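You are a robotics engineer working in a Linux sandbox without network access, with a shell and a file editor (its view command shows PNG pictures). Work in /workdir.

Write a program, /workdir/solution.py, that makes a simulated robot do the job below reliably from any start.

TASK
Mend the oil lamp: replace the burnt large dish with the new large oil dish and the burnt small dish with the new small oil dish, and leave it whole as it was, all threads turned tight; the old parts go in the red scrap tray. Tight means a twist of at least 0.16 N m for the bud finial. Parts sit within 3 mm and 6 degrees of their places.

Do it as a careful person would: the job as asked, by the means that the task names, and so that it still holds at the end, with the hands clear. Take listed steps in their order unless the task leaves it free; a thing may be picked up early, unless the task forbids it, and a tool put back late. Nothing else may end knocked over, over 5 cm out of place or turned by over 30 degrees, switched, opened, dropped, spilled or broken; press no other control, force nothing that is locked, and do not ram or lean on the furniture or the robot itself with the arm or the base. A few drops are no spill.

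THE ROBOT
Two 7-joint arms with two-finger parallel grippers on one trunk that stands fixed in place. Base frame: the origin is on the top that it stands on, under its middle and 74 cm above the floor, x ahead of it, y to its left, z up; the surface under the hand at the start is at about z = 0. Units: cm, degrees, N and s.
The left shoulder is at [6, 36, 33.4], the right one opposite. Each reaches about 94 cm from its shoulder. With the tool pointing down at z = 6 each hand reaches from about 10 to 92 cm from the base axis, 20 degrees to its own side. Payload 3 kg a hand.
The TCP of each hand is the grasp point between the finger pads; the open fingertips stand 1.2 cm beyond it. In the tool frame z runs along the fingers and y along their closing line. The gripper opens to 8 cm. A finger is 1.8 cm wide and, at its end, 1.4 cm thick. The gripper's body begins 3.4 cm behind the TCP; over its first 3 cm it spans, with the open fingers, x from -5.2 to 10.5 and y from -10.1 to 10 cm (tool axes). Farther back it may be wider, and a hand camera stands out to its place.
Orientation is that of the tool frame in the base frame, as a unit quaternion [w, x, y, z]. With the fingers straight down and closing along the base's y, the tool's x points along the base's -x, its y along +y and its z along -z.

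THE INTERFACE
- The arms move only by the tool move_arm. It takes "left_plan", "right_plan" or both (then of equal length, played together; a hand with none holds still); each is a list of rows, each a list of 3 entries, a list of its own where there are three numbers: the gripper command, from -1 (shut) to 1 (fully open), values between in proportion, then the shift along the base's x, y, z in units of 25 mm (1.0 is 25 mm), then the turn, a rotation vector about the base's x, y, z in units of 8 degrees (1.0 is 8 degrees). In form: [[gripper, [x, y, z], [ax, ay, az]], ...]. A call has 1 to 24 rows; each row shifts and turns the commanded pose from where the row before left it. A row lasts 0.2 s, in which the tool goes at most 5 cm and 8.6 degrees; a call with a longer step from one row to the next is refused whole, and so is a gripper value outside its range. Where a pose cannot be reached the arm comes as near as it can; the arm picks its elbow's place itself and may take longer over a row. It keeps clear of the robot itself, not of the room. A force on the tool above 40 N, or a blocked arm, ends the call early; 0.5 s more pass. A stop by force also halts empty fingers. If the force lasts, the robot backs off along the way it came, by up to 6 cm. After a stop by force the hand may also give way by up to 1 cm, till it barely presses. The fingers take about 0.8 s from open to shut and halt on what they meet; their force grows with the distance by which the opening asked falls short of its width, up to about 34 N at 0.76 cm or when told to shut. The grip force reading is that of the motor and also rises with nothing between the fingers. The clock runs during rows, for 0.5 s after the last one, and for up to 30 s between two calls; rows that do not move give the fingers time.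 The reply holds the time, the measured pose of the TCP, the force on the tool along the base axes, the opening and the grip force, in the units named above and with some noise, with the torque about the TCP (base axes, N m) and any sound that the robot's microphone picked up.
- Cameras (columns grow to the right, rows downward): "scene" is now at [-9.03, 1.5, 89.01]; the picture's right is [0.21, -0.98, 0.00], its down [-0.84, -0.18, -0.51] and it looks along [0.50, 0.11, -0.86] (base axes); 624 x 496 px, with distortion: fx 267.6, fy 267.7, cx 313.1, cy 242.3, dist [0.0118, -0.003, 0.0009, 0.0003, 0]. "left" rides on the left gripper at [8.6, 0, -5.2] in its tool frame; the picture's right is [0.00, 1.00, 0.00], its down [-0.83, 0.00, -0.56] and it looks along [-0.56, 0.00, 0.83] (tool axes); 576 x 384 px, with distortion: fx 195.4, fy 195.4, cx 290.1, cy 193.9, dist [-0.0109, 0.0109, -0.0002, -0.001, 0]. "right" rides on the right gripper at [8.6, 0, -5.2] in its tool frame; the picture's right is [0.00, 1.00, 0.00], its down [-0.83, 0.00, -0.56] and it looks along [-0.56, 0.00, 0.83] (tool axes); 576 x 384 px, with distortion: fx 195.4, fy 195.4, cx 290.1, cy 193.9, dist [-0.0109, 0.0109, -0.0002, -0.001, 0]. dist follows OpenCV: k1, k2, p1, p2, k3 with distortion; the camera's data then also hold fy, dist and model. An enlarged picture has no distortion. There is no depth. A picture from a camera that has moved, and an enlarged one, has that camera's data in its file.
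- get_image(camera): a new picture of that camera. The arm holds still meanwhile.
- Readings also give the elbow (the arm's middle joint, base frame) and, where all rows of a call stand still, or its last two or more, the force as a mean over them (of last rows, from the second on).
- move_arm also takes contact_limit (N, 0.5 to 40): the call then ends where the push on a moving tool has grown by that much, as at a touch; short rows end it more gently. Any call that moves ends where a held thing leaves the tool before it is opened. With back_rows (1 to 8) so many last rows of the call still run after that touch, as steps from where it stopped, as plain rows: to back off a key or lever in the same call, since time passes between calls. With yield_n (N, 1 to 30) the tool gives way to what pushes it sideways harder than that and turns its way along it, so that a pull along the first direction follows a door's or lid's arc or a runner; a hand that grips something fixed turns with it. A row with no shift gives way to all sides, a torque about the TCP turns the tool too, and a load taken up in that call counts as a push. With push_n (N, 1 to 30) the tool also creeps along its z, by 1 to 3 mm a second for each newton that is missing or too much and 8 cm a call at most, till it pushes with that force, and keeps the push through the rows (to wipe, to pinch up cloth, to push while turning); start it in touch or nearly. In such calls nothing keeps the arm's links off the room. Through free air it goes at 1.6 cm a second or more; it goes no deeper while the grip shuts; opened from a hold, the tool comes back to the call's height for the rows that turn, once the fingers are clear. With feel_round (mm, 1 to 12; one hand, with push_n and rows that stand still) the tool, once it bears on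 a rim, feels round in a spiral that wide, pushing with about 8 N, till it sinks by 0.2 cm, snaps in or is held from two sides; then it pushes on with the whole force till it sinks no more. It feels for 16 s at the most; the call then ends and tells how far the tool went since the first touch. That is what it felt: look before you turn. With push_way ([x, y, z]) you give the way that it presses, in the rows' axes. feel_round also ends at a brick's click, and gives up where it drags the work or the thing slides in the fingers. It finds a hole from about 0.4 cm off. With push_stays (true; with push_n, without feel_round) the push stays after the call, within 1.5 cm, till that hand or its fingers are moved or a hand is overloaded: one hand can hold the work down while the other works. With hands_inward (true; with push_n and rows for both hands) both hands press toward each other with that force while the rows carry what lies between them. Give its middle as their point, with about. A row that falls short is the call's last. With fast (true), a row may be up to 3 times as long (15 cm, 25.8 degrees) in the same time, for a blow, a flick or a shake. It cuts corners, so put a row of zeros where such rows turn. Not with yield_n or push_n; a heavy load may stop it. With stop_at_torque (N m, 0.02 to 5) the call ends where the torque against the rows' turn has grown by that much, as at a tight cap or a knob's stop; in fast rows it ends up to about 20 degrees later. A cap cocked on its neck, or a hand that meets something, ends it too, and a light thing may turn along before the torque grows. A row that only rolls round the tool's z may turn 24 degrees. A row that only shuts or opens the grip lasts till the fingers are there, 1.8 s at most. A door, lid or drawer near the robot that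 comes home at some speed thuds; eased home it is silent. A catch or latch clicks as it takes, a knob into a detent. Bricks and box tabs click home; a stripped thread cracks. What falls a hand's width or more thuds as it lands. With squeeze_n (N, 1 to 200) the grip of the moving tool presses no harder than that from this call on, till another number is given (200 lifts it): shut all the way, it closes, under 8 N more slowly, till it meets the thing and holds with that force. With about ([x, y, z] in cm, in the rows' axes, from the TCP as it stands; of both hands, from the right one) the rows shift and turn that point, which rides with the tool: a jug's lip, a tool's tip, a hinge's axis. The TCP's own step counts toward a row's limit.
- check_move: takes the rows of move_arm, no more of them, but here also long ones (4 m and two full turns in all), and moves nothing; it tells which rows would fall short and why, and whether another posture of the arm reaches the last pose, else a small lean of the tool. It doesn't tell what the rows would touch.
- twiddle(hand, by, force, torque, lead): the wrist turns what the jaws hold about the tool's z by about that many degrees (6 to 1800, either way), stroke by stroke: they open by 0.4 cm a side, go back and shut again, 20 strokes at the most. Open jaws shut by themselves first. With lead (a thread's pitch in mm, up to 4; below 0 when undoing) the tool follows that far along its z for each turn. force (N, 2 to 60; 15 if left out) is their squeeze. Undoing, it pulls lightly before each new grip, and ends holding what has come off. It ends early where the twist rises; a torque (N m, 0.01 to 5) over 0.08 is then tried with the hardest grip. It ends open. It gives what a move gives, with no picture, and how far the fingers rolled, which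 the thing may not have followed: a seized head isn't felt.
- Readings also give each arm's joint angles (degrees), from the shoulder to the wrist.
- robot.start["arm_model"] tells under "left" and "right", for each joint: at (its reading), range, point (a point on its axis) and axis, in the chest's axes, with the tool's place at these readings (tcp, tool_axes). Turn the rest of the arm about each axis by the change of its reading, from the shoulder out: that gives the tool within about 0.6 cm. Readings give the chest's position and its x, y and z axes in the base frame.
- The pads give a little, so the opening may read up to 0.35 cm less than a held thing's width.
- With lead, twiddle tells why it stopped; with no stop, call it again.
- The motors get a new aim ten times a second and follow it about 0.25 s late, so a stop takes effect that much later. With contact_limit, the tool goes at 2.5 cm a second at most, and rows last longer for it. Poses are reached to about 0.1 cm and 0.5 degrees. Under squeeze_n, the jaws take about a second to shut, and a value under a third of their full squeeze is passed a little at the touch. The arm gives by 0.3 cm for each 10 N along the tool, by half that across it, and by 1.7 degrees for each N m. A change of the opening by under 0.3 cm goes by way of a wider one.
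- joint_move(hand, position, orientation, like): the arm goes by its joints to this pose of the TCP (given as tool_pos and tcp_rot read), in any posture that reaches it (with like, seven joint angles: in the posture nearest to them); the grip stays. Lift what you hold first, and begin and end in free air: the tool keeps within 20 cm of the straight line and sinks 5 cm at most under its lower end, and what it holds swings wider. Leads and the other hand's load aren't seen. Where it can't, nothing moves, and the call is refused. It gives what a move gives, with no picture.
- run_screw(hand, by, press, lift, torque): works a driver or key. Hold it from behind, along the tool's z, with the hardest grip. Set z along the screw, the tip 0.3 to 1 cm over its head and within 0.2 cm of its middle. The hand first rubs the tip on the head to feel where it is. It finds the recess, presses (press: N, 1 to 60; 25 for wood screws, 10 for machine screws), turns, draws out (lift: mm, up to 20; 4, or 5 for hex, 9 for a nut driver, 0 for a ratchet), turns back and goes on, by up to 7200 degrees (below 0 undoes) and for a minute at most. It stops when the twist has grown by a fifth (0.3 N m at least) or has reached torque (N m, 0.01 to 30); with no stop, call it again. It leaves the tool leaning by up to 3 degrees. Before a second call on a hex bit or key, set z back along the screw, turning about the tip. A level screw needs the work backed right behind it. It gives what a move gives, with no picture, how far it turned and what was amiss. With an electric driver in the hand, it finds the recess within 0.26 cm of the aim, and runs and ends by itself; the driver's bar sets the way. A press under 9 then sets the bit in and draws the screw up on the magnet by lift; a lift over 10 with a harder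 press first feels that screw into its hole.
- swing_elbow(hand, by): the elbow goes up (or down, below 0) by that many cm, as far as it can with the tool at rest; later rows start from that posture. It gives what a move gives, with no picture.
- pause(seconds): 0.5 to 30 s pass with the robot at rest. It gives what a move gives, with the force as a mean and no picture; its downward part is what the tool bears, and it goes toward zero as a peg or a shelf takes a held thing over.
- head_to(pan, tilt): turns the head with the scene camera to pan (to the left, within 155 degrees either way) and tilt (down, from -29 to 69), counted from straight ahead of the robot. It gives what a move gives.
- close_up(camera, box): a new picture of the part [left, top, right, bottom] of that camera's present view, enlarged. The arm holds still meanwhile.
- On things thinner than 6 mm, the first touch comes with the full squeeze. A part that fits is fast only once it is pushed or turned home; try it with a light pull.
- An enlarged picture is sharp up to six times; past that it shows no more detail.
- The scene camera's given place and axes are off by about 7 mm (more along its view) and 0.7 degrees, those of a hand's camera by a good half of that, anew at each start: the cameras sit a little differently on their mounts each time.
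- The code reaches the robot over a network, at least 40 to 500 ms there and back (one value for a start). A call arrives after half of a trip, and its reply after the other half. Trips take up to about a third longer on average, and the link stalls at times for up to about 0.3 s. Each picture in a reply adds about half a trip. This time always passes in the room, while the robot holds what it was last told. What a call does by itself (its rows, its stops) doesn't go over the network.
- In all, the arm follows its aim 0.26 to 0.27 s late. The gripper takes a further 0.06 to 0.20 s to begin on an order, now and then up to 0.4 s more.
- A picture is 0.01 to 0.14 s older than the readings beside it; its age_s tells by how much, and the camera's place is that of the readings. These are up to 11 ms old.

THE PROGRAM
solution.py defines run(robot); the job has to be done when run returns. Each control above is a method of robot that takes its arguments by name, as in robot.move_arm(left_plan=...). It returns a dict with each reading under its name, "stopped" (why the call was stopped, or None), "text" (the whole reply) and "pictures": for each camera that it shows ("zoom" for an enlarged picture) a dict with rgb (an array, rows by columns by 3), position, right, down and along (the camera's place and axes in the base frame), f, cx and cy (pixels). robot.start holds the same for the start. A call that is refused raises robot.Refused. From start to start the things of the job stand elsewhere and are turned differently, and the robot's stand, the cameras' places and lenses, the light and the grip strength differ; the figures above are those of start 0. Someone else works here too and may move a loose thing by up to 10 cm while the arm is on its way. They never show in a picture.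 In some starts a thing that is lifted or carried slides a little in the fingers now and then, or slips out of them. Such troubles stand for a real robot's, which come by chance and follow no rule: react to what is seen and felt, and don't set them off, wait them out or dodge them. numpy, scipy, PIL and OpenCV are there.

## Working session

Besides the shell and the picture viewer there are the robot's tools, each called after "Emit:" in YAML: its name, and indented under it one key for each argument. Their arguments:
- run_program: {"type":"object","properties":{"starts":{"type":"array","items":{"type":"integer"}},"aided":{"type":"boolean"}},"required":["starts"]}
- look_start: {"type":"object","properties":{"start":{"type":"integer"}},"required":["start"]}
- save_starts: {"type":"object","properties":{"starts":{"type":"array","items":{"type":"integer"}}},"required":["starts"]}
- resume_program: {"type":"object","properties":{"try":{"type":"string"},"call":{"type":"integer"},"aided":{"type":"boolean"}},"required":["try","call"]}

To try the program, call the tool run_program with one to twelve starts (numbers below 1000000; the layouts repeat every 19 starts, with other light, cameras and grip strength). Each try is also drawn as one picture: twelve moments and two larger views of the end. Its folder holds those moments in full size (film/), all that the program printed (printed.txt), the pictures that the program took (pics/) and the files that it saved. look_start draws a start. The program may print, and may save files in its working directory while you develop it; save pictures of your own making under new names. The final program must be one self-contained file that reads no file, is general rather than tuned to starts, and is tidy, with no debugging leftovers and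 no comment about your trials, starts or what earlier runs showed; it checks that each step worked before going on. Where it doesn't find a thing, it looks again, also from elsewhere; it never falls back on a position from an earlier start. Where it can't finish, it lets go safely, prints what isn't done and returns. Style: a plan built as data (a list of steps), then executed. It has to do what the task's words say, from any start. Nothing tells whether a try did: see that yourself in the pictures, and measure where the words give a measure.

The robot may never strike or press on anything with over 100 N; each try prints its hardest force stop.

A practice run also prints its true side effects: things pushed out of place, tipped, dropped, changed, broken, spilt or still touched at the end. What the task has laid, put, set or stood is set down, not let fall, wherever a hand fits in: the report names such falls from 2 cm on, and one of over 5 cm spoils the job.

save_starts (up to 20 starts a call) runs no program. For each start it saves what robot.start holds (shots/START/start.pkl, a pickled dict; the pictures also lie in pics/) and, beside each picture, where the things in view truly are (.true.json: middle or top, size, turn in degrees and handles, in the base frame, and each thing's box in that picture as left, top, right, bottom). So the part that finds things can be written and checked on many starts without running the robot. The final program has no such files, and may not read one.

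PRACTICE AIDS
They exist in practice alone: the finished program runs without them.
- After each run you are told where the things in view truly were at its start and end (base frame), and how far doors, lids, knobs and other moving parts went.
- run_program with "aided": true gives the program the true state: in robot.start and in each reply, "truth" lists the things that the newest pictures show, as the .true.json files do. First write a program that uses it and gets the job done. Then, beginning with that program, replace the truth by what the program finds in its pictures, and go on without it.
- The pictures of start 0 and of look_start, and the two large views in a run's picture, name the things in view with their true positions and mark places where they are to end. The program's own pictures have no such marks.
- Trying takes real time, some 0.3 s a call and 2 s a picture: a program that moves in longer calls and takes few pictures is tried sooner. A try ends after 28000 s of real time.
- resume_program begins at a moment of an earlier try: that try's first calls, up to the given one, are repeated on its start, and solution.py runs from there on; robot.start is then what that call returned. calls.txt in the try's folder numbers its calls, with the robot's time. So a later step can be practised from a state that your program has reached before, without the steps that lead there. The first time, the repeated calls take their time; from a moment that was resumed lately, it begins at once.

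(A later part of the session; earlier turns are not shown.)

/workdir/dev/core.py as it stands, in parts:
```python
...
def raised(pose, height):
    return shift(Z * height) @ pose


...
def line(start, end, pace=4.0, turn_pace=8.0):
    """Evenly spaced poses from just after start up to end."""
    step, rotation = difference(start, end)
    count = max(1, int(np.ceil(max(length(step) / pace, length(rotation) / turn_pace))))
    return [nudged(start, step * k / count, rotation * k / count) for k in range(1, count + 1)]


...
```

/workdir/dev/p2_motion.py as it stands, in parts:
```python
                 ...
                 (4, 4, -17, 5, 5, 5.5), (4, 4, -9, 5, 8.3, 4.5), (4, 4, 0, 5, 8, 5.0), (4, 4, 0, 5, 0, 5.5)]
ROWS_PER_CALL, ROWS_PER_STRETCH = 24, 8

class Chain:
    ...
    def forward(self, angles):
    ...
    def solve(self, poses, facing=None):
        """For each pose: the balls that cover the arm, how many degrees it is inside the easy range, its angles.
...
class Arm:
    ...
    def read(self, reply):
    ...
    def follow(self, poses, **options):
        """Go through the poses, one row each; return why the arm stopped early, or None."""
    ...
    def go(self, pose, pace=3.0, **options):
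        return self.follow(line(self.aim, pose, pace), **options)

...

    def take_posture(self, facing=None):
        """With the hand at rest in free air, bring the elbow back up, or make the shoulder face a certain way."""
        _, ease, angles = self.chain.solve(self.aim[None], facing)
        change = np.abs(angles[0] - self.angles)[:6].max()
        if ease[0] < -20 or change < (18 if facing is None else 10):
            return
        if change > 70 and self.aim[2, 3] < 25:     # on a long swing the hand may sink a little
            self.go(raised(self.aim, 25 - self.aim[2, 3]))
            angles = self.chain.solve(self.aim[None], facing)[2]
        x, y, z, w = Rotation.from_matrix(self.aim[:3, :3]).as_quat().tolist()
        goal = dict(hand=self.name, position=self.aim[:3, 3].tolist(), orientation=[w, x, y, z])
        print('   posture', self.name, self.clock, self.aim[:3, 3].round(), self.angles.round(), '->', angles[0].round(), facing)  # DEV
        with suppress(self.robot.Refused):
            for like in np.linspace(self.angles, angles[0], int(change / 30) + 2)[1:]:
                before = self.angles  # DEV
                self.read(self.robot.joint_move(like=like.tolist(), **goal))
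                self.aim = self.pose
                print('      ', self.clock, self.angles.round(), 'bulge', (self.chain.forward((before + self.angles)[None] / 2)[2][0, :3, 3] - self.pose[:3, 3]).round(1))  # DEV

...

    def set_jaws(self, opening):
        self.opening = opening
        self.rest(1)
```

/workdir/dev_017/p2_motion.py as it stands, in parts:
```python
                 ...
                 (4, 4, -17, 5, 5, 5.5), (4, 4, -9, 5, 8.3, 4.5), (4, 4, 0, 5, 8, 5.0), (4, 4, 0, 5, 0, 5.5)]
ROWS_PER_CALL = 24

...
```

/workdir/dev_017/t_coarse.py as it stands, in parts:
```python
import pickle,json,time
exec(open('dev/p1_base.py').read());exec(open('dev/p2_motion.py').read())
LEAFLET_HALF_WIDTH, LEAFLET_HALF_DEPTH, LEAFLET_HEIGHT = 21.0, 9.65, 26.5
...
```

```bash
cd /workdir && grep -A2 "posture left 3[67]" runs/032_start47/log.txt | cut -c1-150; python3 - <<'E'
p='dev/p2_motion.py';s=open(p).read()
a=s.index('    def take_posture(');b=s.index('    def set_jaws')
s=s[:a]+'''    def astray(self, facing=None):
        """By how many degrees the joints are from their usual posture, or from that in which the shoulder faces a way."""
        _, ease, angles = self.chain.solve(self.aim[None], facing)
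        return np.abs(angles[0] - self.angles)[:6].max() * (ease[0] > -20)

    def take_posture(self, facing=None):
        """With the hand at rest in free air, bring the elbow back up, or make the shoulder face a certain way."""
        change = self.astray(facing)
        if change < (18 if facing is None else 10):
            return
        if change > 70 and self.aim[2, 3] < 25:     # on a long swing the hand may sink a little
            self.go(raised(self.aim, 25 - self.aim[2, 3]))
        angles = self.chain.solve(self.aim[None], facing)[2][0]
        x, y, z, w = Rotation.from_matrix(self.aim[:3, :3]).as_quat().tolist()
        goal = dict(hand=self.name, position=self.aim[:3, 3].tolist(), orientation=[w, x, y, z])
        print('   posture', self.name, self.clock, self.aim[:3, 3].round(), self.angles.round(), '->', angles.round(), facing)  # DEV
        with suppress(self.robot.Refused):
            for like in np.linspace(self.angles, angles, int(change / 30) + 2)[1:]:
                before = self.angles  # DEV
                self.read(self.robot.joint_move(like=like.tolist(), **goal))
                self.aim = self.pose
                print('      ', self.clock, self.angles.round(), 'bulge', (self.chain.forward((before + self.angles)[None] / 2)[2][0, :3, 3] - self.pose[:3, 3]).round(1))  # DEV

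    def cross(self, poses):
        """Follow a long way through free air bit by bit, so that the elbow cannot stray far."""
        stopped = None
        while poses and not stopped:
            self.take_posture()
            rows = 8 if self.astray() < 25 else 2
            stopped, poses = self.follow(line(self.aim, poses[0]) + poses[1:rows]), poses[rows:]
        return stopped

'''+s[b:]
s=s.replace("ROWS_PER_CALL, ROWS_PER_STRETCH = 24, 8","ROWS_PER_CALL = 24")
open(p,'w').write(s)
E
cat dev/p1b_shapes.py dev/p3b_edges.py
```

```text
   posture left 37.6 [ 43. -12.  23.] [ 34.  16.  19. 113.  -7.  51. -56.] -> [ 52.  16.   0. 113.  -0.  51. -61.] None
       39.1 [ 50.  16.   2. 113.  -1.  51. -60.] bulge [ 0.   0.1 -0.2]
   posture left 47.5 [ 29. -31.  27.] [  56.   32.   20.   84.  -11.   66. -132.] -> [  71.   31.    0.   84.   -0.   66. -139.] None
--
   posture left 370.1 [ 32. -26.  16.] [  34.   58.   58.   80.  -62.   91. -118.] -> [  72.   41.    0.   83.  -20.   72. -136.] None
   posture left 373.9 [39. -3.  9.] [ -20.   50.   67.  130.  -66.   51. -118.] -> [  50.   19.    0.  135.   -0.   26. -160.] None
       375.4 [  -3.   31.   49.  132.  -44.   34. -130.] bulge [-1.2  0.3 -1.1]
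       377.0 [  22.   22.   26.  134.  -21.   27. -145.] bulge [-0.6  0.2 -0.9]

# ---------------------------------------------------------------- the things

SPOUT_SPACING = 72.0
SPOUT_WIDTH = 8.4


class Shape:
    """A turned part, from its section: a closed line of corners (radius, height, flare at the spouts, crease).

    bulk: upright cylinders (radius, height) that hold it. grip: where the TCP goes, as (radius, height).
    opening: of the jaws, to go round it. thickness: the least and the most that shut jaws read on it.
    """

    def __init__(self, section, bulk, grip=None, opening=0.0, thickness=None, rim=0.0):
        self.bulk, self.grip, self.opening, self.thickness, self.rim = bulk, grip, opening, thickness, rim
        self.radius, self.height = bulk[0][0], bulk[-1][1]
        corners = np.array(section + section[:1], float)
        self.corners, self.sides = corners[:-1, :2], np.diff(corners[:, :2], axis=0)
        counts = np.ceil(length(self.sides) / 0.25)
        steps = np.concatenate([k + np.arange(count) / count for k, count in enumerate(counts)])
        radius, height, flare, crease = (np.interp(steps, range(len(corners)), values)[:, None] for values in corners.T)
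        angles = np.arange(0, 360, 3.0)
        mesh = ring(radius + flare * np.exp(-(wrap(angles, SPOUT_SPACING) / SPOUT_WIDTH) ** 2), height, angles)
        around, along = np.roll(mesh, -1, 1) - mesh, np.roll(mesh, -1, 0) - mesh
        normals = unit(np.cross(around + np.roll(around, -1, 0), along + np.roll(along, -1, 1)))
        self.edge_middles = np.vstack([mesh + around / 2, mesh + along / 2]).reshape(-1, 3)
        self.edge_ways = np.vstack([around, along]).reshape(-1, 3)
        self.edge_faces = np.array([[normals, normals], [np.roll(normals, 1, k) for k in (0, 1)]]).reshape(2, -1, 3)
        self.edge_creases = np.repeat([(crease[:, 0] == 1) & (steps % 1 == 0), steps < 0], len(angles))
        self.edge_levels = (self.edge_faces * self.edge_middles).sum(-1)

    def edges(self, eye):
        """The short edges that may show from a point: their middles, their ways, and the way out of the part."""
        front = self.edge_faces @ eye > self.edge_levels
        chosen = (front[0] != front[1]) | (self.edge_creases & front[0])
        return self.edge_middles[chosen], self.edge_ways[chosen], unit(self.edge_faces[:, chosen].sum(0))

    def distance(self, points):
        flat = np.stack([length(points[..., :2]), points[..., 2]], -1)[..., None, :] - self.corners
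        shares = np.clip((flat * self.sides).sum(-1) / (self.sides ** 2).sum(-1), 0, 1)
        return length(flat - shares[..., None] * self.sides).min(-1)

    def hides(self, points, eye):
        """Whether the line from each point to the eye goes through one of the part's cones."""
        along = unit(self.sides)
        across = along[:, ::-1] * [1, -1]
        start, way = points[:, None], (eye - points)[:, None]
        level, climb = (self.corners * across).sum(1) - across[:, 1] * start[..., 2], -across[:, 1] * way[..., 2]
        a, b, c = (across[:, 0] ** 2 * (u * v)[..., :2].sum(-1) - rest
                   for u, v, rest in ((way, way, climb ** 2), (way, start, climb * level), (start, start, level ** 2)))
        root = np.sqrt(np.maximum(b * b - a * c, 0))
        share = np.array([root - b, -root - b]) / np.where(a == 0, 1e-12, a)
        hit = start + share[..., None] * way
        flat = np.stack([length(hit[..., :2]), hit[..., 2]], -1) - self.corners - self.sides / 2
        return ((np.abs(share - 0.5) < 0.5) & (np.abs((flat * across).sum(-1)) < 1e-3)
                & (np.abs((flat * along).sum(-1)) < length(self.sides) / 2)).any((0, 2))


def dish_shape(rim):
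    wall = [(1.0, 0, 0, 1), (0.36, 1.28, 0.02, 0), (0.01, 1.94, 0.127, 0), (0.06, 2.0, 0.133, 0), (0.18, 2.0, 0.129, 0),
            (0.24, 1.86, 0.11, 0), (0.6, 1.1, 0.04, 0), (0.96, 0.3, 0, 1)]
    section = [(rim - inside, height, rim * flare, crease) for inside, height, flare, crease in wall]
    return Shape([(0.5, 0, 0, 1), *section, (0.36, 0.3, 0, 1)], ((1.13 * rim, 2.0),),
                 (rim - 0.04, 2.2), 1.3, (0.2, 0.7), rim)


def round_shape(corners, *details):
    return Shape([(radius, height, 0, crease) for radius, height, crease in corners], *details)


LARGE_DISH = dish_shape(5.8)
SMALL_DISH = dish_shape(4.2)
FOOT = round_shape([(0, 0, 0), (5.8, 0, 0), (6, 0.63, 1), (5.2, 0.9, 1), (4.97, 1.3, 1), (3.28, 1.67, 1), (1.42, 2.85, 1),
                    (1.2, 3.6, 0), (1.82, 4.4, 1), (0.3, 4.4, 1), (0.3, 11.27, 0), (0.2, 11.4, 1), (0, 11.4, 0)],
                   ((6.0, 0.7), (5.2, 1.5), (3.4, 2.6), (1.9, 4.4), (0.4, 11.4)))
STEM = round_shape([(0.36, 0, 1), (1.5, 0, 1), (1.49, 0.4, 1), (0.91, 0.7, 1), (0.8, 1.3, 0), (1.38, 2.33, 0),
                    (1.38, 3.27, 0), (0.8, 4.3, 0), (0.91, 4.9, 1), (1.49, 5.2, 1), (1.5, 5.6, 1), (0.36, 5.6, 1)],
                   ((1.5, 5.6),), (0, 3.7), 4.2, (2.3, 3.1))
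FINIAL = round_shape([(0, 0, 0), (1.1, 0, 1), (1.1, 0.3, 1), (0.75, 0.7, 1), (0.74, 1.74, 0), (1.22, 2.54, 0),
                      (1.22, 3.69, 0), (0.37, 5.16, 0), (0.1, 5.8, 1), (0, 5.8, 0)],
                     ((1.3, 5.8),), (0, 3.2), 3.6, (2.1, 2.8))

WALL_SLOPE = 23.0
ROD_TOP = 11.4
THREAD_PITCH, THREAD_LENGTH = 0.1, 0.62
TIGHT = 0.28        # N m, with a margin over what is asked
TRAY_HALF, TRAY_FLOOR, TRAY_HEIGHT = np.array([10.0, 13.0]), 0.4, 2.2
LEAFLET_HALF, LEAFLET_FRONT = np.array([15.25, 21.0]), -9.65
LEAFLET_FACE = shift(X * LEAFLET_FRONT) @ turn(Y, -60.5) @ shift(X * LEAFLET_HALF[0])


@dataclass(eq=False)
class Part:
    name: str
    shape: Shape
    seat: float                 # its height on the lamp
    colour: str
    place: str                  # upright on the "lamp", "table" or "tray"; else "hand", "loose" or "lost"
    pose: np.ndarray = None
    measured: bool = False      # whether its pose comes from a close look

    def middle(self):
        return self.pose[:3, 3] + self.pose[:3, 2] * self.shape.height / 2

    def hulls(self, margin=0.0):
        return [carry(self.pose, np.vstack([ring(radius + margin, z, ROUND) for z in (0, height)]))
                for radius, height in self.shape.bulk]


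def lamp_parts():
    return [Part("foot", FOOT, 0.0, "brass", "lamp"),
            Part("burnt large dish", LARGE_DISH, 4.4, "dark", "lamp"),
            Part("stem", STEM, 4.7, "brass", "lamp"),
            Part("burnt small dish", SMALL_DISH, 10.3, "dark", "lamp"),
            Part("finial", FINIAL, 10.6, "brass", "lamp"),
            Part("new large dish", LARGE_DISH, 4.4, "brass", "table"),
            Part("new small dish", SMALL_DISH, 10.3, "brass", "table")]


@dataclass
class Grip:
    """A way to hold a part. The tool's poses in the part's frame differ only by a turn of the part."""
    poses: np.ndarray
    opening: float
    thickness: tuple


def grips(shape, unusual=False):
    """A dish is pinched by its wall between two spouts, and a slim part is taken from above.

    The unusual grips come at a slant, or take a slim part from its side or by its ends.
    """
    radius, height = shape.grip
    jaws = shape.opening, shape.thickness
    if shape.rim:
        pinch = shift([radius, 0, height]) @ turn(Y, WALL_SLOPE)
        firsts = [(turn(Z, SPOUT_SPACING / 2 + aside) @ pinch @ shift(Z * abs(slant) / 100) @ turn(X, slant)
                   @ turn(Z, side), jaws)
                  for aside in (0, -12, 12) for slant in ((-25, 25) if unusual else (0,)) for side in (90, -90)]
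    elif unusual:
        middle = shift([0.45, 0, 2.95])
        firsts = [(middle @ turn(Y, slant) @ turn(Z, side), jaws) for slant in (34, 62, 90, 120) for side in (0, 180)]
        firsts += [(middle @ turn(Y, 90) @ turn(Z, side), (7.0, (5.1, 6.0))) for side in (90, -90)]
    else:
        firsts = [(shift(Z * height), jaws)]
    spins = np.array([turn(Z, spin) for spin in np.arange(0, 360, SPOUT_SPACING if shape.rim else 10)])
    return [Grip(spins @ first @ FINGERS_DOWN, *jaws) for first, jaws in firsts]

# ---------------------------------------------------------------- measuring things by their edges

FAINT_EDGE = 0.025      # change of colour per pixel, as a share of the brightness round about
# Boxes (least corner, greatest corner) that cover one finger of the shut hand, in the tool frame.
FINGER_BOXES = np.array([[(-1.1, -0.15, -1.3), (1.1, 1.7, 1.35)], [(-1.2, 0.6, -2.6), (1.2, 3.0, -0.5)],
                         [(-1.5, 1.0, -6.0), (1.5, 4.5, -2.0)]])

# The ends of the straight edges that a hand's camera sees on one fingertip of the shut hand.
PAD_EDGES = np.array([[(0.865, 0.1, 0.984), (0.865, 1.2, 0.984)], [(0.865, 0.93, 0.83), (0.865, 0.93, -0.43)],
                      [(0.865, 1.433, 0.83), (0.865, 1.433, -0.43)], [(0.7, 0.835, -0.526), (-0.7, 0.835, -0.526)],
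                      [(-0.865, 0.65, -0.526), (-0.865, 0.1, -0.526)], [(-0.865, 0, -0.43), (-0.865, 0, 0)]])


class Pads:
    """The shape of both fingertips at an opening of the jaws."""

    def __init__(self, opening):
        ends = np.vstack([(PAD_EDGES + Y * opening / 2) * [1, side, 1] for side in (1, -1)])
        self.middles = np.linspace(ends[:, 0], ends[:, 1], 40, axis=1).reshape(-1, 3)
        self.ways = np.repeat(ends[:, 1] - ends[:, 0], 40, 0) / 40

    def edges(self, _eye):
        return self.middles, self.ways, np.zeros_like(self.ways)

    def hides(self, points, _eye):
        return np.zeros(len(points), bool)


class View(Picture):
    """A hand camera's picture with its edges. An edge is a complex number with twice its normal's angle."""

    def __init__(self, data, tool, opening):
        super().__init__(data)
        self.tool, self.opening = tool, opening
        smooth = cv2.GaussianBlur(self.rgb, (0, 0), 1.0)
        channels = smooth @ np.array([[0.35, 0.45, 0.2], [0, 1.5, -1.5], [1.2, -1.2, 0]], np.float32).T
        down, right = np.gradient(channels, axis=(0, 1))
        self.edges = ((right + 1j * down) ** 2).sum(-1) / (cv2.GaussianBlur(channels[..., 0], (0, 0), 5) + 15) ** 2

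    def behind_fingers(self, points):
        boxes = FINGER_BOXES + Y * self.opening / 2
        eye, *_ = carry(inverse(self.tool), self.pose[None, :3, 3])
        ways = carry(inverse(self.tool), points) - eye + 1e-9
        shares = np.sort((np.vstack([boxes, boxes * [1, -1, 1]]) - eye) / ways[:, None, None], 2)
        enter, leave = shares[:, :, 0].max(-1), shares[:, :, 1].min(-1)
        return ((enter < leave) & (enter < 1) & (leave > 0)).any(1)

    def outline(self, part, scene, spacing=4.0):
        """Evenly spaced points on the part's edges and their normals in the picture, as complex numbers.

        With a scene, only what no part of it and no finger hides.
        """
        eye = self.pose[None, :3, 3]
        middles, ways, outward = part.shape.edges(carry(inverse(part.pose), eye)[0])
        ends = [self.project(carry(part.pose, middles + side * ways)) @ [1, 1j] for side in (-0.5, 0.5)]
        kept = np.diff(np.cumsum(np.abs(ends[1] - ends[0])) // spacing, prepend=0) > 0
        points, lifted = carry(part.pose, middles[kept]), carry(part.pose, (middles + 0.04 * outward)[kept])
        seen = (points - eye) @ self.pose[:3, 2] > 1
        for each in {part, *(scene or ())}:
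            local = inverse(each.pose)
            seen &= ~each.shape.hides(carry(local, lifted), carry(local, eye)[0])
        if scene is not None:
            seen &= self.shows(self.project(points), 3) & ~self.behind_fingers(lifted)
        return points[seen], 1j * np.exp(1j * np.angle(ends[1] - ends[0]))[kept][seen]

    def scale_at(self, point):
        """Pixels per cm."""
        return self.focal[0] / max((point - self.pose[:3, 3]) @ self.pose[:3, 2], 4.0)

    def nearest_edges(self, points, normals, reach):
        """How far along its normal each point is from the likeliest edge, and how clear that is (0 to 1)."""
        steps = np.arange(-reach - 1, reach + 2)
        probes = (self.project(points) @ [1, 1j])[:, None] + steps * normals[:, None]
        edges = ndimage.map_coordinates(self.edges, [probes.imag, probes.real], order=1)
        strength = np.sqrt(np.maximum(2 * (edges / normals[:, None] ** 2).real - np.abs(edges), 0))
        before, here, after = strength[:, :-2], strength[:, 1:-1], strength[:, 2:]
        clear = here / (here + FAINT_EDGE) * ((here > before) & (here >= after))
        misses = steps[1:-1] + (after - before) / np.maximum(4 * here - 2 * before - 2 * after, 1e-9) * (clear > 0)
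        best = np.arange(len(points)), (clear * np.exp(-(misses / reach) ** 2)).argmax(1)
        return misses[best], clear[best]

    def slopes(self, points, normals):
        """How many pixels each point goes along its normal for a cm along each base axis."""
        moved = self.project(points[:, None] + 0.01 * np.eye(3)) - self.project(points)[:, None]
        return ((moved @ [1, 1j]) / normals[:, None]).real / 0.01

    def spread_edges(self, width, known):
        """The edges that no known part accounts for, all equally strong and smeared over a width in pixels."""
        edges = self.edges / (np.abs(self.edges) + (1.5 * FAINT_EDGE) ** 2)
        unknown = np.ones(edges.shape, np.uint8)
        for part in known:
            for pixel in np.rint(self.project(self.outline(part, known)[0])).astype(int).tolist():
                cv2.circle(unknown, pixel, 4, 0, -1)
        edges = ndimage.gaussian_filter(edges * unknown, width) * np.hypot(1, width / 2)
        return edges / np.maximum(np.abs(edges), 1)


@dataclass
class Freedom:
    """Parts or views that may have moved together: by how much along and about the axes of a frame.

    With no frame given, a part goes by its own and a view by that of its tool.
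    """
    things: list
    spread: tuple
    frame: np.ndarray = None

    def frame_of(self, thing):
        if self.frame is not None:
            return self.frame
        return thing.tool if isinstance(thing, View) else thing.pose

    def effect(self, view, part, points, slopes):
        sign = (part in self.things) - (view in self.things)
        frame = self.frame_of(part if sign > 0 else view)
        slopes = slopes @ frame[:3, :3]
        return sign * np.hstack([slopes, np.radians(np.cross(carry(inverse(frame), points), slopes))]) * self.spread

    def move(self, amounts):
        twist = amounts * self.spread
        for thing in self.things:
            frame = self.frame_of(thing)
            thing.pose = frame @ shift(twist[:3]) @ turn(twist[3:], 1.0) @ inverse(frame) @ thing.pose


def fit(views, parts, scene, freedoms, reaches=(0.4, 0.3, 0.2, 0.12, 0.08, 0.08)):
    """Move things within their freedoms until the parts' outlines lie on the edges in the views."""
    used = np.zeros(6 * len(freedoms))
    for reach in reaches:
        found = []
        for view in views:
            for part in parts:
                points, normals = view.outline(part, scene)
                if len(points):
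                    pixels = max(3, round(reach * view.scale_at(points.mean(0))))
                    slopes = view.slopes(points, normals)
                    found.append((np.hstack([each.effect(view, part, points, slopes) for each in freedoms]),
                                  *view.nearest_edges(points, normals, pixels), np.full(len(points), pixels / 3)))
        if not found:
            return
        effects, misses, clear, tolerance = map(np.concatenate, zip(*found))
        change = np.zeros(len(used))
        for slack in (3, 1.5, 1, 1):
            weights = clear ** 2 / (1 + ((misses - effects @ change) / (slack * tolerance)) ** 2) ** 2 / 2
            change = np.linalg.solve(effects.T * weights @ effects + np.eye(len(used)), effects.T * weights @ misses - used)
        used += change
        for each, amounts in zip(freedoms, change.reshape(-1, 6)):
            each.move(amounts)


def support(views, parts, scene):
    """The share of the parts' outlines that the views bear out."""
    marks = [np.zeros(5)]
    for view in views:
        for part in parts:
            misses, clear = view.nearest_edges(*view.outline(part, scene), 3)
            marks.append(np.minimum(2 * clear, 1) ** 2 * np.exp(-(misses / 2.2) ** 4))
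    return float(np.concatenate(marks).mean())


def search(views, part, poses, offsets, step, known=(), riders=()):
    """Try a part in each pose with each offset; return the best (score, pose) for each of the poses, best first.

    Its riders are parts that shift with it.
    """
    scales = [view.scale_at(poses[0][:3, 3]) for view in views]
    fields = [view.spread_edges(0.45 * step * scale, known) for view, scale in zip(views, scales)]
    results = []
    for pose in poses:
        scores, count = np.zeros(len(offsets)), 10
        for view, scale, field in zip(views, scales, fields):
            for each in (replace(part, pose=pose), *riders):
                points, normals = view.outline(each, [part, *riders] if riders else None, 0.6 * scale)
                edges = view.sample(field, view.project(offsets[:, None] + points))
                scores, count = scores + (edges @ normals ** -2).real, count + len(points)
        results.append((scores.max() / count, shift(offsets[scores.argmax()]) @ pose))
    return sorted(results, key=lambda result: -result[0])


def shift_all(parts, step):
    for part in parts:
        part.pose = shift(step) @ part.pose


def locate_standing(views, parts, scene, within, rise=0.0):
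    """Fit a stack of upright parts that stands within a distance of where it is thought to be."""
    for reach, step in ((within, 0.4), (0.4, 0.2)):
        offsets = grid(span(reach, step), span(reach, step), span(min(rise, reach), step))
        known = [part for part in scene if part not in parts]
        pose = search(views, parts[0], [parts[0].pose], offsets, step, known, parts[1:])[0][1]
        shift_all(parts, pose[:3, 3] - parts[0].pose[:3, 3])
    for dish in (part for part in parts if part.shape.rim):
        poses = [dish.pose @ turn(Z, yaw) for yaw in span(6 if dish.measured else SPOUT_SPACING / 2, 3)]
        dish.pose = search(views, dish, poses, np.zeros((1, 3)), 0.2)[0][1]
    play = [0.0] + [0.04] * (len(parts) - 1)
    fit(views, parts, scene, [Freedom(parts, (0.3, 0.3, min(rise, 0.3), 0, 0, 0), np.eye(4))]
        + [Freedom([part], (side, side, 0, 0, 0, 3 * bool(part.shape.rim))) for part, side in zip(parts, play)])


def locate_held(view, part, swing):
    """Fit a part that may have slid between the fingers, and swung there by up to some degrees."""
    tool = view.tool
    poses = [tool @ turn(Y, angle) @ inverse(tool) @ part.pose for angle in span(swing, 3)]
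    offsets = grid(span(1.2, 0.2), span(0.2, 0.2), span(1.2, 0.2)) @ tool[:3, :3].T
    best_fit([view], part, [part], search([view], part, poses, offsets, 0.2)[:3], slack_in_hand(part, tool))


def slack_in_hand(part, tool):
    return Freedom([part], (0.5, 0.1, 0.5, 3, 10, 3), tool)


def locate_loose(views, part, known, places):
    """Fit a part that lies any way up, with its lowest point at the height of one of the places."""
    shape, poses = part.shape, []
    for tilt in range(0, 181, 10):
        for way in np.linspace(0, 360, 1 + round(24 * np.sin(np.radians(tilt))), endpoint=False):
            pose = turn(Z, way) @ turn(Y, tilt) @ shift(-Z * shape.height / 2)
            poses.append(shift(places.mean(0) - Z * carry(pose, shape.edge_middles)[:, 2].min()) @ pose)
    guesses = []
    for _, pose in search(views, part, poses, places - places.mean(0), 0.6, known)[:12]:
        turns = [pose @ turn(Z, yaw) for yaw in (span(SPOUT_SPACING / 2, 6) if shape.rim else [0])]
        guesses += search(views, part, turns, grid(*[span(0.6, 0.3)] * 3), 0.3)[:1]
    best_fit(views, part, known + [part], guesses, Freedom([part], (1, 1, 1, 10, 10, 10)))
    fit(views, [part], known + [part], [Freedom([part], (1, 1, 1, 10, 10, 10))])


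def best_fit(views, part, scene, guesses, freedom):
    fits = []
    for _, part.pose in guesses:
        fit(views, [part], scene, [freedom])
        fits.append((support(views, [part], scene), part.pose))
    part.pose = max(fits, key=lambda each: each[0])[1]


def locate_pads(view):
    """Where the finger pads seem to be, as a part. They are really at the tool, which shows how the camera sits."""
    pads = Part("pads", Pads(view.opening), 0.0, "dark", "hand", view.tool)
    offsets = grid(span(1.35, 0.15), span(1.35, 0.15), span(2.7, 0.3)) @ view.pose[:3, :3].T
    pads.pose = search([view], pads, [view.tool], offsets, 0.15)[0][1]
    fit([view], [pads], None, [Freedom([pads], (0.5,) * 6, view.pose)], (0.15, 0.1, 0.1, 0.1))
    return pads


def camera_error(views, parts, within):
    """How a camera is turned about the pads, from views of a stack of upright parts, whose place is found with it."""
    given = views[0].pose
    locate_standing(views, parts, parts, within)
    fit(views, parts, parts, [Freedom(views, (0.01, 0.01, 0.01, 0.25, 0.25, 0.25))]
        + [Freedom([part], (0.1, 0.1, 0, 0, 0, 2 * bool(part.shape.rim))) for part in parts], (0.2, 0.1, 0.08, 0.08))
    return inverse(given) @ views[0].pose
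```

```bash
cd /workdir && cat build.sh && ./build.sh && wc -l solution.py dev/p*.py && ls runs | tail -15
```

```text
#!/bin/bash
cd /workdir/dev
cat p1_base.py p1b_shapes.py p2_motion.py p2b_room.py p3_coarse.py p3b_edges.py p4_eye.py p5_job.py > core.py
if [ "$1" = final ]; then grep -v '# DEV' core.py > ../solution.py; else cat core.py x_dev.py $1 x_tail.py > ../solution.py; fi
  1909 solution.py
   101 dev/p1_base.py
   148 dev/p1b_shapes.py
   197 dev/p2_motion.py
   122 dev/p2b_room.py
   183 dev/p3_coarse.py
   251 dev/p3b_edges.py
    46 dev/p4_aided.py
    87 dev/p4_eye.py
   777 dev/p5_job.py
  3821 total
029_start29
030_start22
031_start29
032_start14
032_start38
032_start42
032_start43
032_start46
032_start47
032_start50
032_start51
032_start53
032_start54
032_start55
032_start56
```

Emit:
run_program:
  starts: [54,42,47,57,58,59,60,65,74,76,81,88]
  aided: true

```text
start 54: the program ran to its end; ended at 1001 s after 634 calls; force stops 0; side effects: none; picture: runs/033_start54/film.png
truly, at the start (base frame, cm): oil lamp foot middle [21.3, -31.3, 5.7], turned -107.0 degrees; large oil dish middle [16.1, -10.5, 1.0], turned -29.0 degrees; lamp stem middle [21.3, -31.3, 7.5], turned -107.0 degrees; small oil dish middle [17.2, 8.2, 1.0], turned -49.0 degrees; bud finial middle [21.3, -31.3, 13.5], turned -107.0 degrees; burnt large dish middle [21.0, -31.2, 5.4], turned -107.0 degrees; burnt small dish middle [21.1, -31.2, 11.3], turned -107.0 degrees; leaflet middle [57.5, -33.6, 13.3], turned -89.0 degrees
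truly, at the end (base frame, cm): oil lamp foot middle [21.3, -31.3, 5.7], turned -107.0 degrees; large oil dish middle [21.1, -31.6, 5.4], turned -35.0 degrees; lamp stem middle [21.4, -31.3, 7.5], turned -163.0 degrees; small oil dish middle [21.2, -31.5, 11.3], turned -35.0 degrees; bud finial middle [21.3, -31.3, 13.5], turned -21.0 degrees; burnt large dish middle [18.5, -56.4, 1.4], turned -141.0 degrees; burnt small dish middle [30.9, -55.9, 1.4], turned -171.0 degrees; red scrap tray middle [24.0, -56.0, 1.1], turned -90.0 degrees
0 troubles / The lamp is mended.

start 42: the program ran to its end; ended at 613 s after 368 calls; force stops 0; side effects: none; picture: runs/033_start42/film.png
truly, at the start (base frame, cm): oil lamp foot middle [32.6, -17.4, 5.7], turned -85.0 degrees; large oil dish middle [17.0, 0.7, 1.0], turned -45.0 degrees; lamp stem middle [32.6, -17.4, 7.5], turned -85.0 degrees; small oil dish middle [9.1, 19.4, 1.0], turned -156.0 degrees; bud finial middle [32.6, -17.4, 13.5], turned -85.0 degrees; burnt large dish middle [32.3, -17.4, 5.4], turned -85.0 degrees; burnt small dish middle [32.4, -17.4, 11.3], turned -85.0 degrees; scrap top [56.6, -36.8, 0.4], turned -45.0 degrees; leaflet middle [64.5, 0.2, 13.3], turned -44.0 degrees; red scrap tray middle [56.6, -36.8, 1.1], turned -45.0 degrees
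truly, at the end (base frame, cm): oil lamp foot middle [32.6, -17.3, 5.7], turned -85.0 degrees; large oil dish middle [32.3, -17.3, 5.4], turned -85.0 degrees; lamp stem middle [32.6, -17.4, 7.5], turned -57.0 degrees; small oil dish middle [32.5, -17.1, 11.3], turned -157.0 degrees; bud finial middle [32.6, -17.3, 13.5], turned -21.0 degrees; burnt large dish middle [61.4, -34.3, 1.4], turned -39.0 degrees; burnt small dish middle [49.0, -39.0, 1.4], turned -84.0 degrees; scrap top [56.6, -36.8, 0.4], turned -45.0 degrees; red scrap tray middle [56.6, -36.8, 1.1], turned -45.0 degrees
0 troubles / The lamp is mended.

start 47: the program ran to its end; ended at 663 s after 379 calls; force stops 0; side effects: none; picture: runs/033_start47/film.png
truly, at the start (base frame, cm): oil lamp foot middle [35.2, -21.1, 5.7], turned -84.0 degrees; large oil dish middle [51.3, 13.2, 1.0], turned 160.0 degrees; lamp stem middle [35.2, -21.1, 7.5], turned -84.0 degrees; small oil dish middle [42.0, 28.9, 1.0], turned -147.0 degrees; bud finial middle [35.2, -21.1, 13.5], turned -84.0 degrees; burnt large dish middle [34.9, -21.1, 5.4], turned -84.0 degrees; burnt small dish middle [35.0, -21.1, 11.3], turned -84.0 degrees; scrap top [34.0, -46.0, 0.4], turned -90.0 degrees; leaflet middle [61.4, -26.2, 13.3], turned -85.0 degrees; red scrap tray middle [34.0, -46.0, 1.1], turned -90.0 degrees
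truly, at the end (base frame, cm): oil lamp foot middle [35.2, -21.2, 5.7], turned -84.0 degrees; large oil dish middle [35.1, -20.9, 5.4], turned -157.0 degrees; lamp stem middle [35.2, -21.2, 7.5], turned -88.0 degrees; small oil dish middle [35.1, -21.0, 11.3], turned -157.0 degrees; bud finial middle [35.2, -21.2, 13.5], turned 8.0 degrees; burnt large dish middle [39.6, -43.8, 1.4], turned 126.0 degrees; burnt small dish middle [27.2, -50.2, 1.4], turned -84.0 degrees; scrap top [34.0, -46.0, 0.4], turned -90.0 degrees; red scrap tray middle [34.0, -46.0, 1.1], turned -90.0 degrees
0 troubles / The lamp is mended.

start 57: the program ran to its end; ended at 716 s after 415 calls; force stops 0; side effects: none; picture: runs/033_start57/film.png
truly, at the start (base frame, cm): oil lamp foot middle [18.1, 2.9, 5.7], turned -102.0 degrees; large oil dish middle [21.8, 53.3, 1.0], turned -80.0 degrees; small oil dish middle [35.7, 25.2, 1.0], turned -61.0 degrees; bud finial middle [18.1, 2.9, 13.5], turned -102.0 degrees; burnt large dish middle [17.7, 3.0, 5.4], turned -102.0 degrees; burnt small dish middle [17.8, 3.0, 11.3], turned -102.0 degrees; scrap top [29.0, -21.0, 0.4], turned -90.0 degrees; leaflet middle [58.1, 15.4, 13.3], turned -87.0 degrees
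truly, at the end (base frame, cm): oil lamp foot middle [18.1, 2.9, 5.7], turned -102.0 degrees; large oil dish middle [18.1, 3.2, 5.4], turned -174.0 degrees; small oil dish middle [18.0, 2.7, 11.3], turned -30.0 degrees; bud finial middle [18.1, 2.9, 13.5], turned 112.0 degrees; burnt large dish middle [34.1, -23.0, 1.4], turned 9.0 degrees; burnt small dish middle [21.2, -20.3, 1.4], turned -96.0 degrees; scrap top [29.0, -21.0, 0.4], turned -90.0 degrees; red scrap tray middle [29.0, -21.0, 1.1], turned -90.0 degrees; leaflet middle [58.1, 15.4, 13.3], turned -87.0 degrees
0 troubles / The lamp is mended.

start 58: the program ran to its end; ended at 557 s after 375 calls; force stops 0; side effects: none; picture: runs/033_start58/film.png
truly, at the start (base frame, cm): oil lamp foot middle [37.8, -13.3, 5.7], turned -52.0 degrees; large oil dish middle [22.0, 3.3, 1.0], turned 88.0 degrees; lamp stem middle [37.8, -13.3, 7.5], turned -52.0 degrees; small oil dish middle [7.0, 20.0, 1.0], turned 108.0 degrees; bud finial middle [37.8, -13.3, 13.5], turned -52.0 degrees; burnt large dish middle [37.6, -13.5, 5.4], turned -52.0 degrees; burnt small dish middle [37.6, -13.4, 11.3], turned -52.0 degrees; scrap top [56.6, -36.8, 0.4], turned -45.0 degrees; leaflet middle [63.0, -0.1, 13.3], turned -42.0 degrees; red scrap tray middle [56.6, -36.8, 1.1], turned -45.0 degrees
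truly, at the end (base frame, cm): oil lamp foot middle [37.8, -13.3, 5.7], turned -52.0 degrees; large oil dish middle [38.0, -13.3, 5.4], turned 92.0 degrees; lamp stem middle [37.8, -13.3, 7.5], turned -52.0 degrees; small oil dish middle [38.1, -13.3, 11.3], turned 92.0 degrees; bud finial middle [37.8, -13.3, 13.5], turned 13.0 degrees; burnt large dish middle [59.9, -33.5, 1.4], turned -99.0 degrees; burnt small dish middle [48.2, -39.0, 1.4], turned -8.0 degrees; scrap top [56.6, -36.8, 0.4], turned -45.0 degrees
0 troubles / The lamp is mended.

start 59: the program ran to its end; ended at 517 s after 340 calls; force stops 0; side effects: none; picture: runs/033_start59/film.png
truly, at the start (base frame, cm): oil lamp foot middle [40.6, -15.1, 5.7], turned -34.0 degrees; large oil dish middle [13.6, -16.1, 1.0], turned -161.0 degrees; lamp stem middle [40.6, -15.1, 7.5], turned -34.0 degrees; small oil dish middle [27.9, 9.1, 1.0], turned 124.0 degrees; bud finial middle [40.6, -15.1, 13.5], turned -34.0 degrees; burnt large dish middle [40.4, -15.4, 5.4], turned -34.0 degrees; burnt small dish middle [40.5, -15.3, 11.3], turned -34.0 degrees; scrap top [56.6, -36.8, 0.4], turned -45.0 degrees; leaflet middle [62.6, 3.4, 13.3], turned -45.0 degrees; red scrap tray middle [56.6, -36.8, 1.1], turned -45.0 degrees
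truly, at the end (base frame, cm): oil lamp foot middle [40.6, -15.1, 5.7], turned -34.0 degrees; large oil dish middle [40.3, -15.1, 5.4], turned -106.0 degrees; lamp stem middle [40.6, -15.2, 7.5], turned -69.0 degrees; small oil dish middle [40.8, -15.1, 11.3], turned 110.0 degrees; bud finial middle [40.6, -15.1, 13.5], turned 176.0 degrees; burnt large dish middle [59.6, -33.2, 1.4], turned -54.0 degrees; burnt small dish middle [49.0, -38.8, 1.4], turned -8.0 degrees; scrap top [56.6, -36.8, 0.4], turned -45.0 degrees
0 troubles / The lamp is mended.

start 60: the program ran to its end; ended at 539 s after 338 calls; force stops 0; side effects: none; picture: runs/033_start60/film.png
truly, at the start (base frame, cm): oil lamp foot middle [39.5, -23.8, 5.7], turned -65.0 degrees; large oil dish middle [20.5, -11.4, 1.0], turned 178.0 degrees; lamp stem middle [39.5, -23.8, 7.5], turned -65.0 degrees; small oil dish middle [49.4, 8.7, 1.0], turned -157.0 degrees; bud finial middle [39.5, -23.8, 13.5], turned -65.0 degrees; burnt large dish middle [39.2, -23.9, 5.4], turned -65.0 degrees; burnt small dish middle [39.3, -23.9, 11.3], turned -65.0 degrees; scrap top [39.0, -51.0, 0.4], turned -90.0 degrees; leaflet middle [70.9, -27.1, 13.3], turned -91.0 degrees; red scrap tray middle [39.0, -51.0, 1.1], turned -90.0 degrees
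truly, at the end (base frame, cm): oil lamp foot middle [39.5, -23.8, 5.7], turned -65.0 degrees; large oil dish middle [39.7, -23.6, 5.4], turned 151.0 degrees; lamp stem middle [39.6, -23.8, 7.5], turned -58.0 degrees; small oil dish middle [39.4, -23.7, 11.3], turned -137.0 degrees; bud finial middle [39.5, -23.8, 13.5], turned 19.0 degrees; burnt large dish middle [43.9, -50.9, 1.4], turned -69.0 degrees; burnt small dish middle [32.1, -47.5, 1.4], turned -54.0 degrees; scrap top [39.0, -51.0, 0.4], turned -90.0 degrees; red scrap tray middle [39.0, -51.0, 1.1], turned -90.0 degrees
0 troubles / The lamp is mended.

start 65: the program ran to its end; ended at 594 s after 355 calls; force stops 0; side effects: none; picture: runs/033_start65/film.png
truly, at the start (base frame, cm): oil lamp foot middle [28.8, -21.3, 5.7], turned -60.0 degrees; large oil dish middle [13.0, -12.5, 1.0], turned 142.0 degrees; lamp stem middle [28.8, -21.3, 7.5], turned -60.0 degrees; small oil dish middle [27.5, 6.5, 1.0], turned 141.0 degrees; bud finial middle [28.8, -21.3, 13.5], turned -60.0 degrees; burnt large dish middle [28.5, -21.4, 5.4], turned -60.0 degrees; burnt small dish middle [28.6, -21.4, 11.3], turned -60.0 degrees; scrap top [56.6, -36.8, 0.4], turned -45.0 degrees; leaflet middle [59.3, -2.4, 13.3], turned -48.0 degrees; red scrap tray middle [56.6, -36.8, 1.1], turned -45.0 degrees
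truly, at the end (base frame, cm): oil lamp foot middle [28.8, -21.3, 5.7], turned -60.0 degrees; large oil dish middle [28.9, -21.0, 5.4], turned 156.0 degrees; small oil dish middle [29.1, -21.4, 11.3], turned 83.0 degrees; bud finial middle [28.8, -21.3, 13.5], turned 54.0 degrees; burnt large dish middle [59.7, -33.0, 1.4], turned -113.0 degrees; burnt small dish middle [51.5, -41.6, 1.4], turned -54.0 degrees; scrap top [56.6, -36.8, 0.4], turned -45.0 degrees; red scrap tray middle [56.6, -36.8, 1.1], turned -45.0 degrees
1 troubles / The lamp is mended.

start 74: the program ran to its end; ended at 813 s after 415 calls; force stops 0; side effects: none; picture: runs/033_start74/film.png
truly, at the start (base frame, cm): oil lamp foot middle [28.7, -18.9, 5.7], turned -109.0 degrees; large oil dish middle [16.8, -2.5, 1.0], turned -173.0 degrees; lamp stem middle [28.7, -18.9, 7.5], turned -109.0 degrees; small oil dish middle [29.7, 19.8, 1.0], turned 165.0 degrees; bud finial middle [28.7, -18.9, 13.5], turned -109.0 degrees; burnt large dish middle [28.4, -18.8, 5.4], turned -109.0 degrees; burnt small dish middle [28.5, -18.8, 11.3], turned -109.0 degrees; scrap top [29.0, -51.0, 0.4], turned -90.0 degrees; leaflet middle [56.3, -19.6, 13.3], turned -99.0 degrees; red scrap tray middle [29.0, -51.0, 1.1], turned -90.0 degrees
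truly, at the end (base frame, cm): oil lamp foot middle [28.7, -18.6, 5.7], turned -106.0 degrees; large oil dish middle [28.5, -18.5, 5.4], turned -110.0 degrees; small oil dish middle [28.7, -18.3, 11.3], turned 177.0 degrees; bud finial middle [28.7, -18.6, 13.5], turned 70.0 degrees; burnt large dish middle [34.3, -48.7, 1.4], turned 102.0 degrees; burnt small dish middle [22.2, -55.0, 1.4], turned -171.0 degrees; scrap top [29.0, -51.0, 0.4], turned -90.0 degrees; red scrap tray middle [29.0, -51.0, 1.1], turned -90.0 degrees
1 troubles / The lamp is mended.

start 76: the program ran to its end; ended at 746 s after 444 calls; force stops 0; side effects: none; picture: runs/033_start76/film.png
truly, at the start (base frame, cm): oil lamp foot middle [18.1, 2.9, 5.7], turned -102.0 degrees; large oil dish middle [21.8, 53.3, 1.0], turned -80.0 degrees; small oil dish middle [35.7, 25.2, 1.0], turned -61.0 degrees; bud finial middle [18.1, 2.9, 13.5], turned -102.0 degrees; burnt large dish middle [17.7, 3.0, 5.4], turned -102.0 degrees; burnt small dish middle [17.8, 3.0, 11.3], turned -102.0 degrees; scrap top [29.0, -21.0, 0.4], turned -90.0 degrees; leaflet middle [58.1, 15.4, 13.3], turned -87.0 degrees
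truly, at the end (base frame, cm): oil lamp foot middle [18.1, 2.9, 5.7], turned -102.0 degrees; large oil dish middle [17.7, 2.9, 5.4], turned -101.0 degrees; lamp stem middle [18.1, 2.8, 7.5], turned -99.0 degrees; small oil dish middle [18.1, 2.7, 11.3], turned -30.0 degrees; bud finial middle [18.1, 2.9, 13.5], turned 108.0 degrees; burnt large dish middle [33.7, -20.5, 1.4], turned -141.0 degrees; burnt small dish middle [21.7, -20.8, 1.4], turned -96.0 degrees; scrap top [29.0, -21.0, 0.4], turned -90.0 degrees; red scrap tray middle [29.0, -21.0, 1.1], turned -90.0 degrees; leaflet middle [58.1, 15.4, 13.3], turned -87.0 degrees
1 troubles / The lamp is mended.

start 81: the program ran to its end; ended at 656 s after 369 calls; force stops 0; side effects: none; picture: runs/033_start81/film.png
truly, at the start (base frame, cm): oil lamp foot middle [20.6, -15.4, 5.7], turned -61.0 degrees; large oil dish middle [30.4, -33.1, 1.0], turned -91.0 degrees; small oil dish middle [13.7, 2.4, 1.0], turned 108.0 degrees; bud finial middle [20.6, -15.4, 13.5], turned -61.0 degrees; burnt large dish middle [20.3, -15.5, 5.4], turned -61.0 degrees; burnt small dish middle [20.4, -15.5, 11.3], turned -61.0 degrees; leaflet middle [52.4, -30.4, 13.3], turned -88.0 degrees; red scrap tray middle [24.0, -56.0, 1.1], turned -90.0 degrees
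truly, at the end (base frame, cm): oil lamp foot middle [20.6, -15.4, 5.7], turned -61.0 degrees; large oil dish middle [20.3, -15.2, 5.4], turned -133.0 degrees; small oil dish middle [20.8, -15.5, 11.3], turned 83.0 degrees; bud finial middle [20.6, -15.4, 13.5], turned -6.0 degrees; burnt large dish middle [18.9, -56.5, 1.4], turned -144.0 degrees; burnt small dish middle [31.0, -55.8, 1.4], turned 172.0 degrees; scrap top [24.0, -56.0, 0.4], turned -90.0 degrees; red scrap tray middle [24.0, -56.0, 1.1], turned -90.0 degrees; leaflet middle [52.4, -30.4, 13.3], turned -88.0 degrees
0 troubles / The lamp is mended.

start 88: the program ran to its end; ended at 609 s after 386 calls; force stops 0; side effects: none; picture: runs/033_start88/film.png
truly, at the start (base frame, cm): oil lamp foot middle [50.9, 13.3, 5.7], turned -100.0 degrees; large oil dish middle [19.9, 10.4, 1.0], turned 17.0 degrees; lamp stem middle [50.9, 13.3, 7.5], turned -100.0 degrees; small oil dish middle [34.8, 42.4, 1.0], turned -32.0 degrees; bud finial middle [50.9, 13.3, 13.5], turned -100.0 degrees; burnt large dish middle [50.6, 13.4, 5.4], turned -100.0 degrees; burnt small dish middle [50.7, 13.3, 11.3], turned -100.0 degrees; scrap top [39.0, -21.0, 0.4], turned -90.0 degrees; leaflet middle [69.7, 9.4, 13.3], turned -91.0 degrees; red scrap tray middle [39.0, -21.0, 1.1], turned -90.0 degrees
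truly, at the end (base frame, cm): oil lamp foot middle [50.9, 13.3, 5.7], turned -100.0 degrees; large oil dish middle [50.7, 12.9, 5.4], turned -29.0 degrees; lamp stem middle [50.9, 13.3, 7.5], turned -107.0 degrees; small oil dish middle [50.9, 13.6, 11.3], turned -172.0 degrees; bud finial middle [50.9, 13.3, 13.5], turned 136.0 degrees; burnt large dish middle [43.9, -18.6, 1.4], turned -111.0 degrees; burnt small dish middle [32.1, -24.7, 1.4], turned -126.0 degrees; scrap top [39.0, -21.0, 0.4], turned -90.0 degrees; red scrap tray middle [39.0, -21.0, 1.1], turned -90.0 degrees
1 troubles / The lamp is mended.
```

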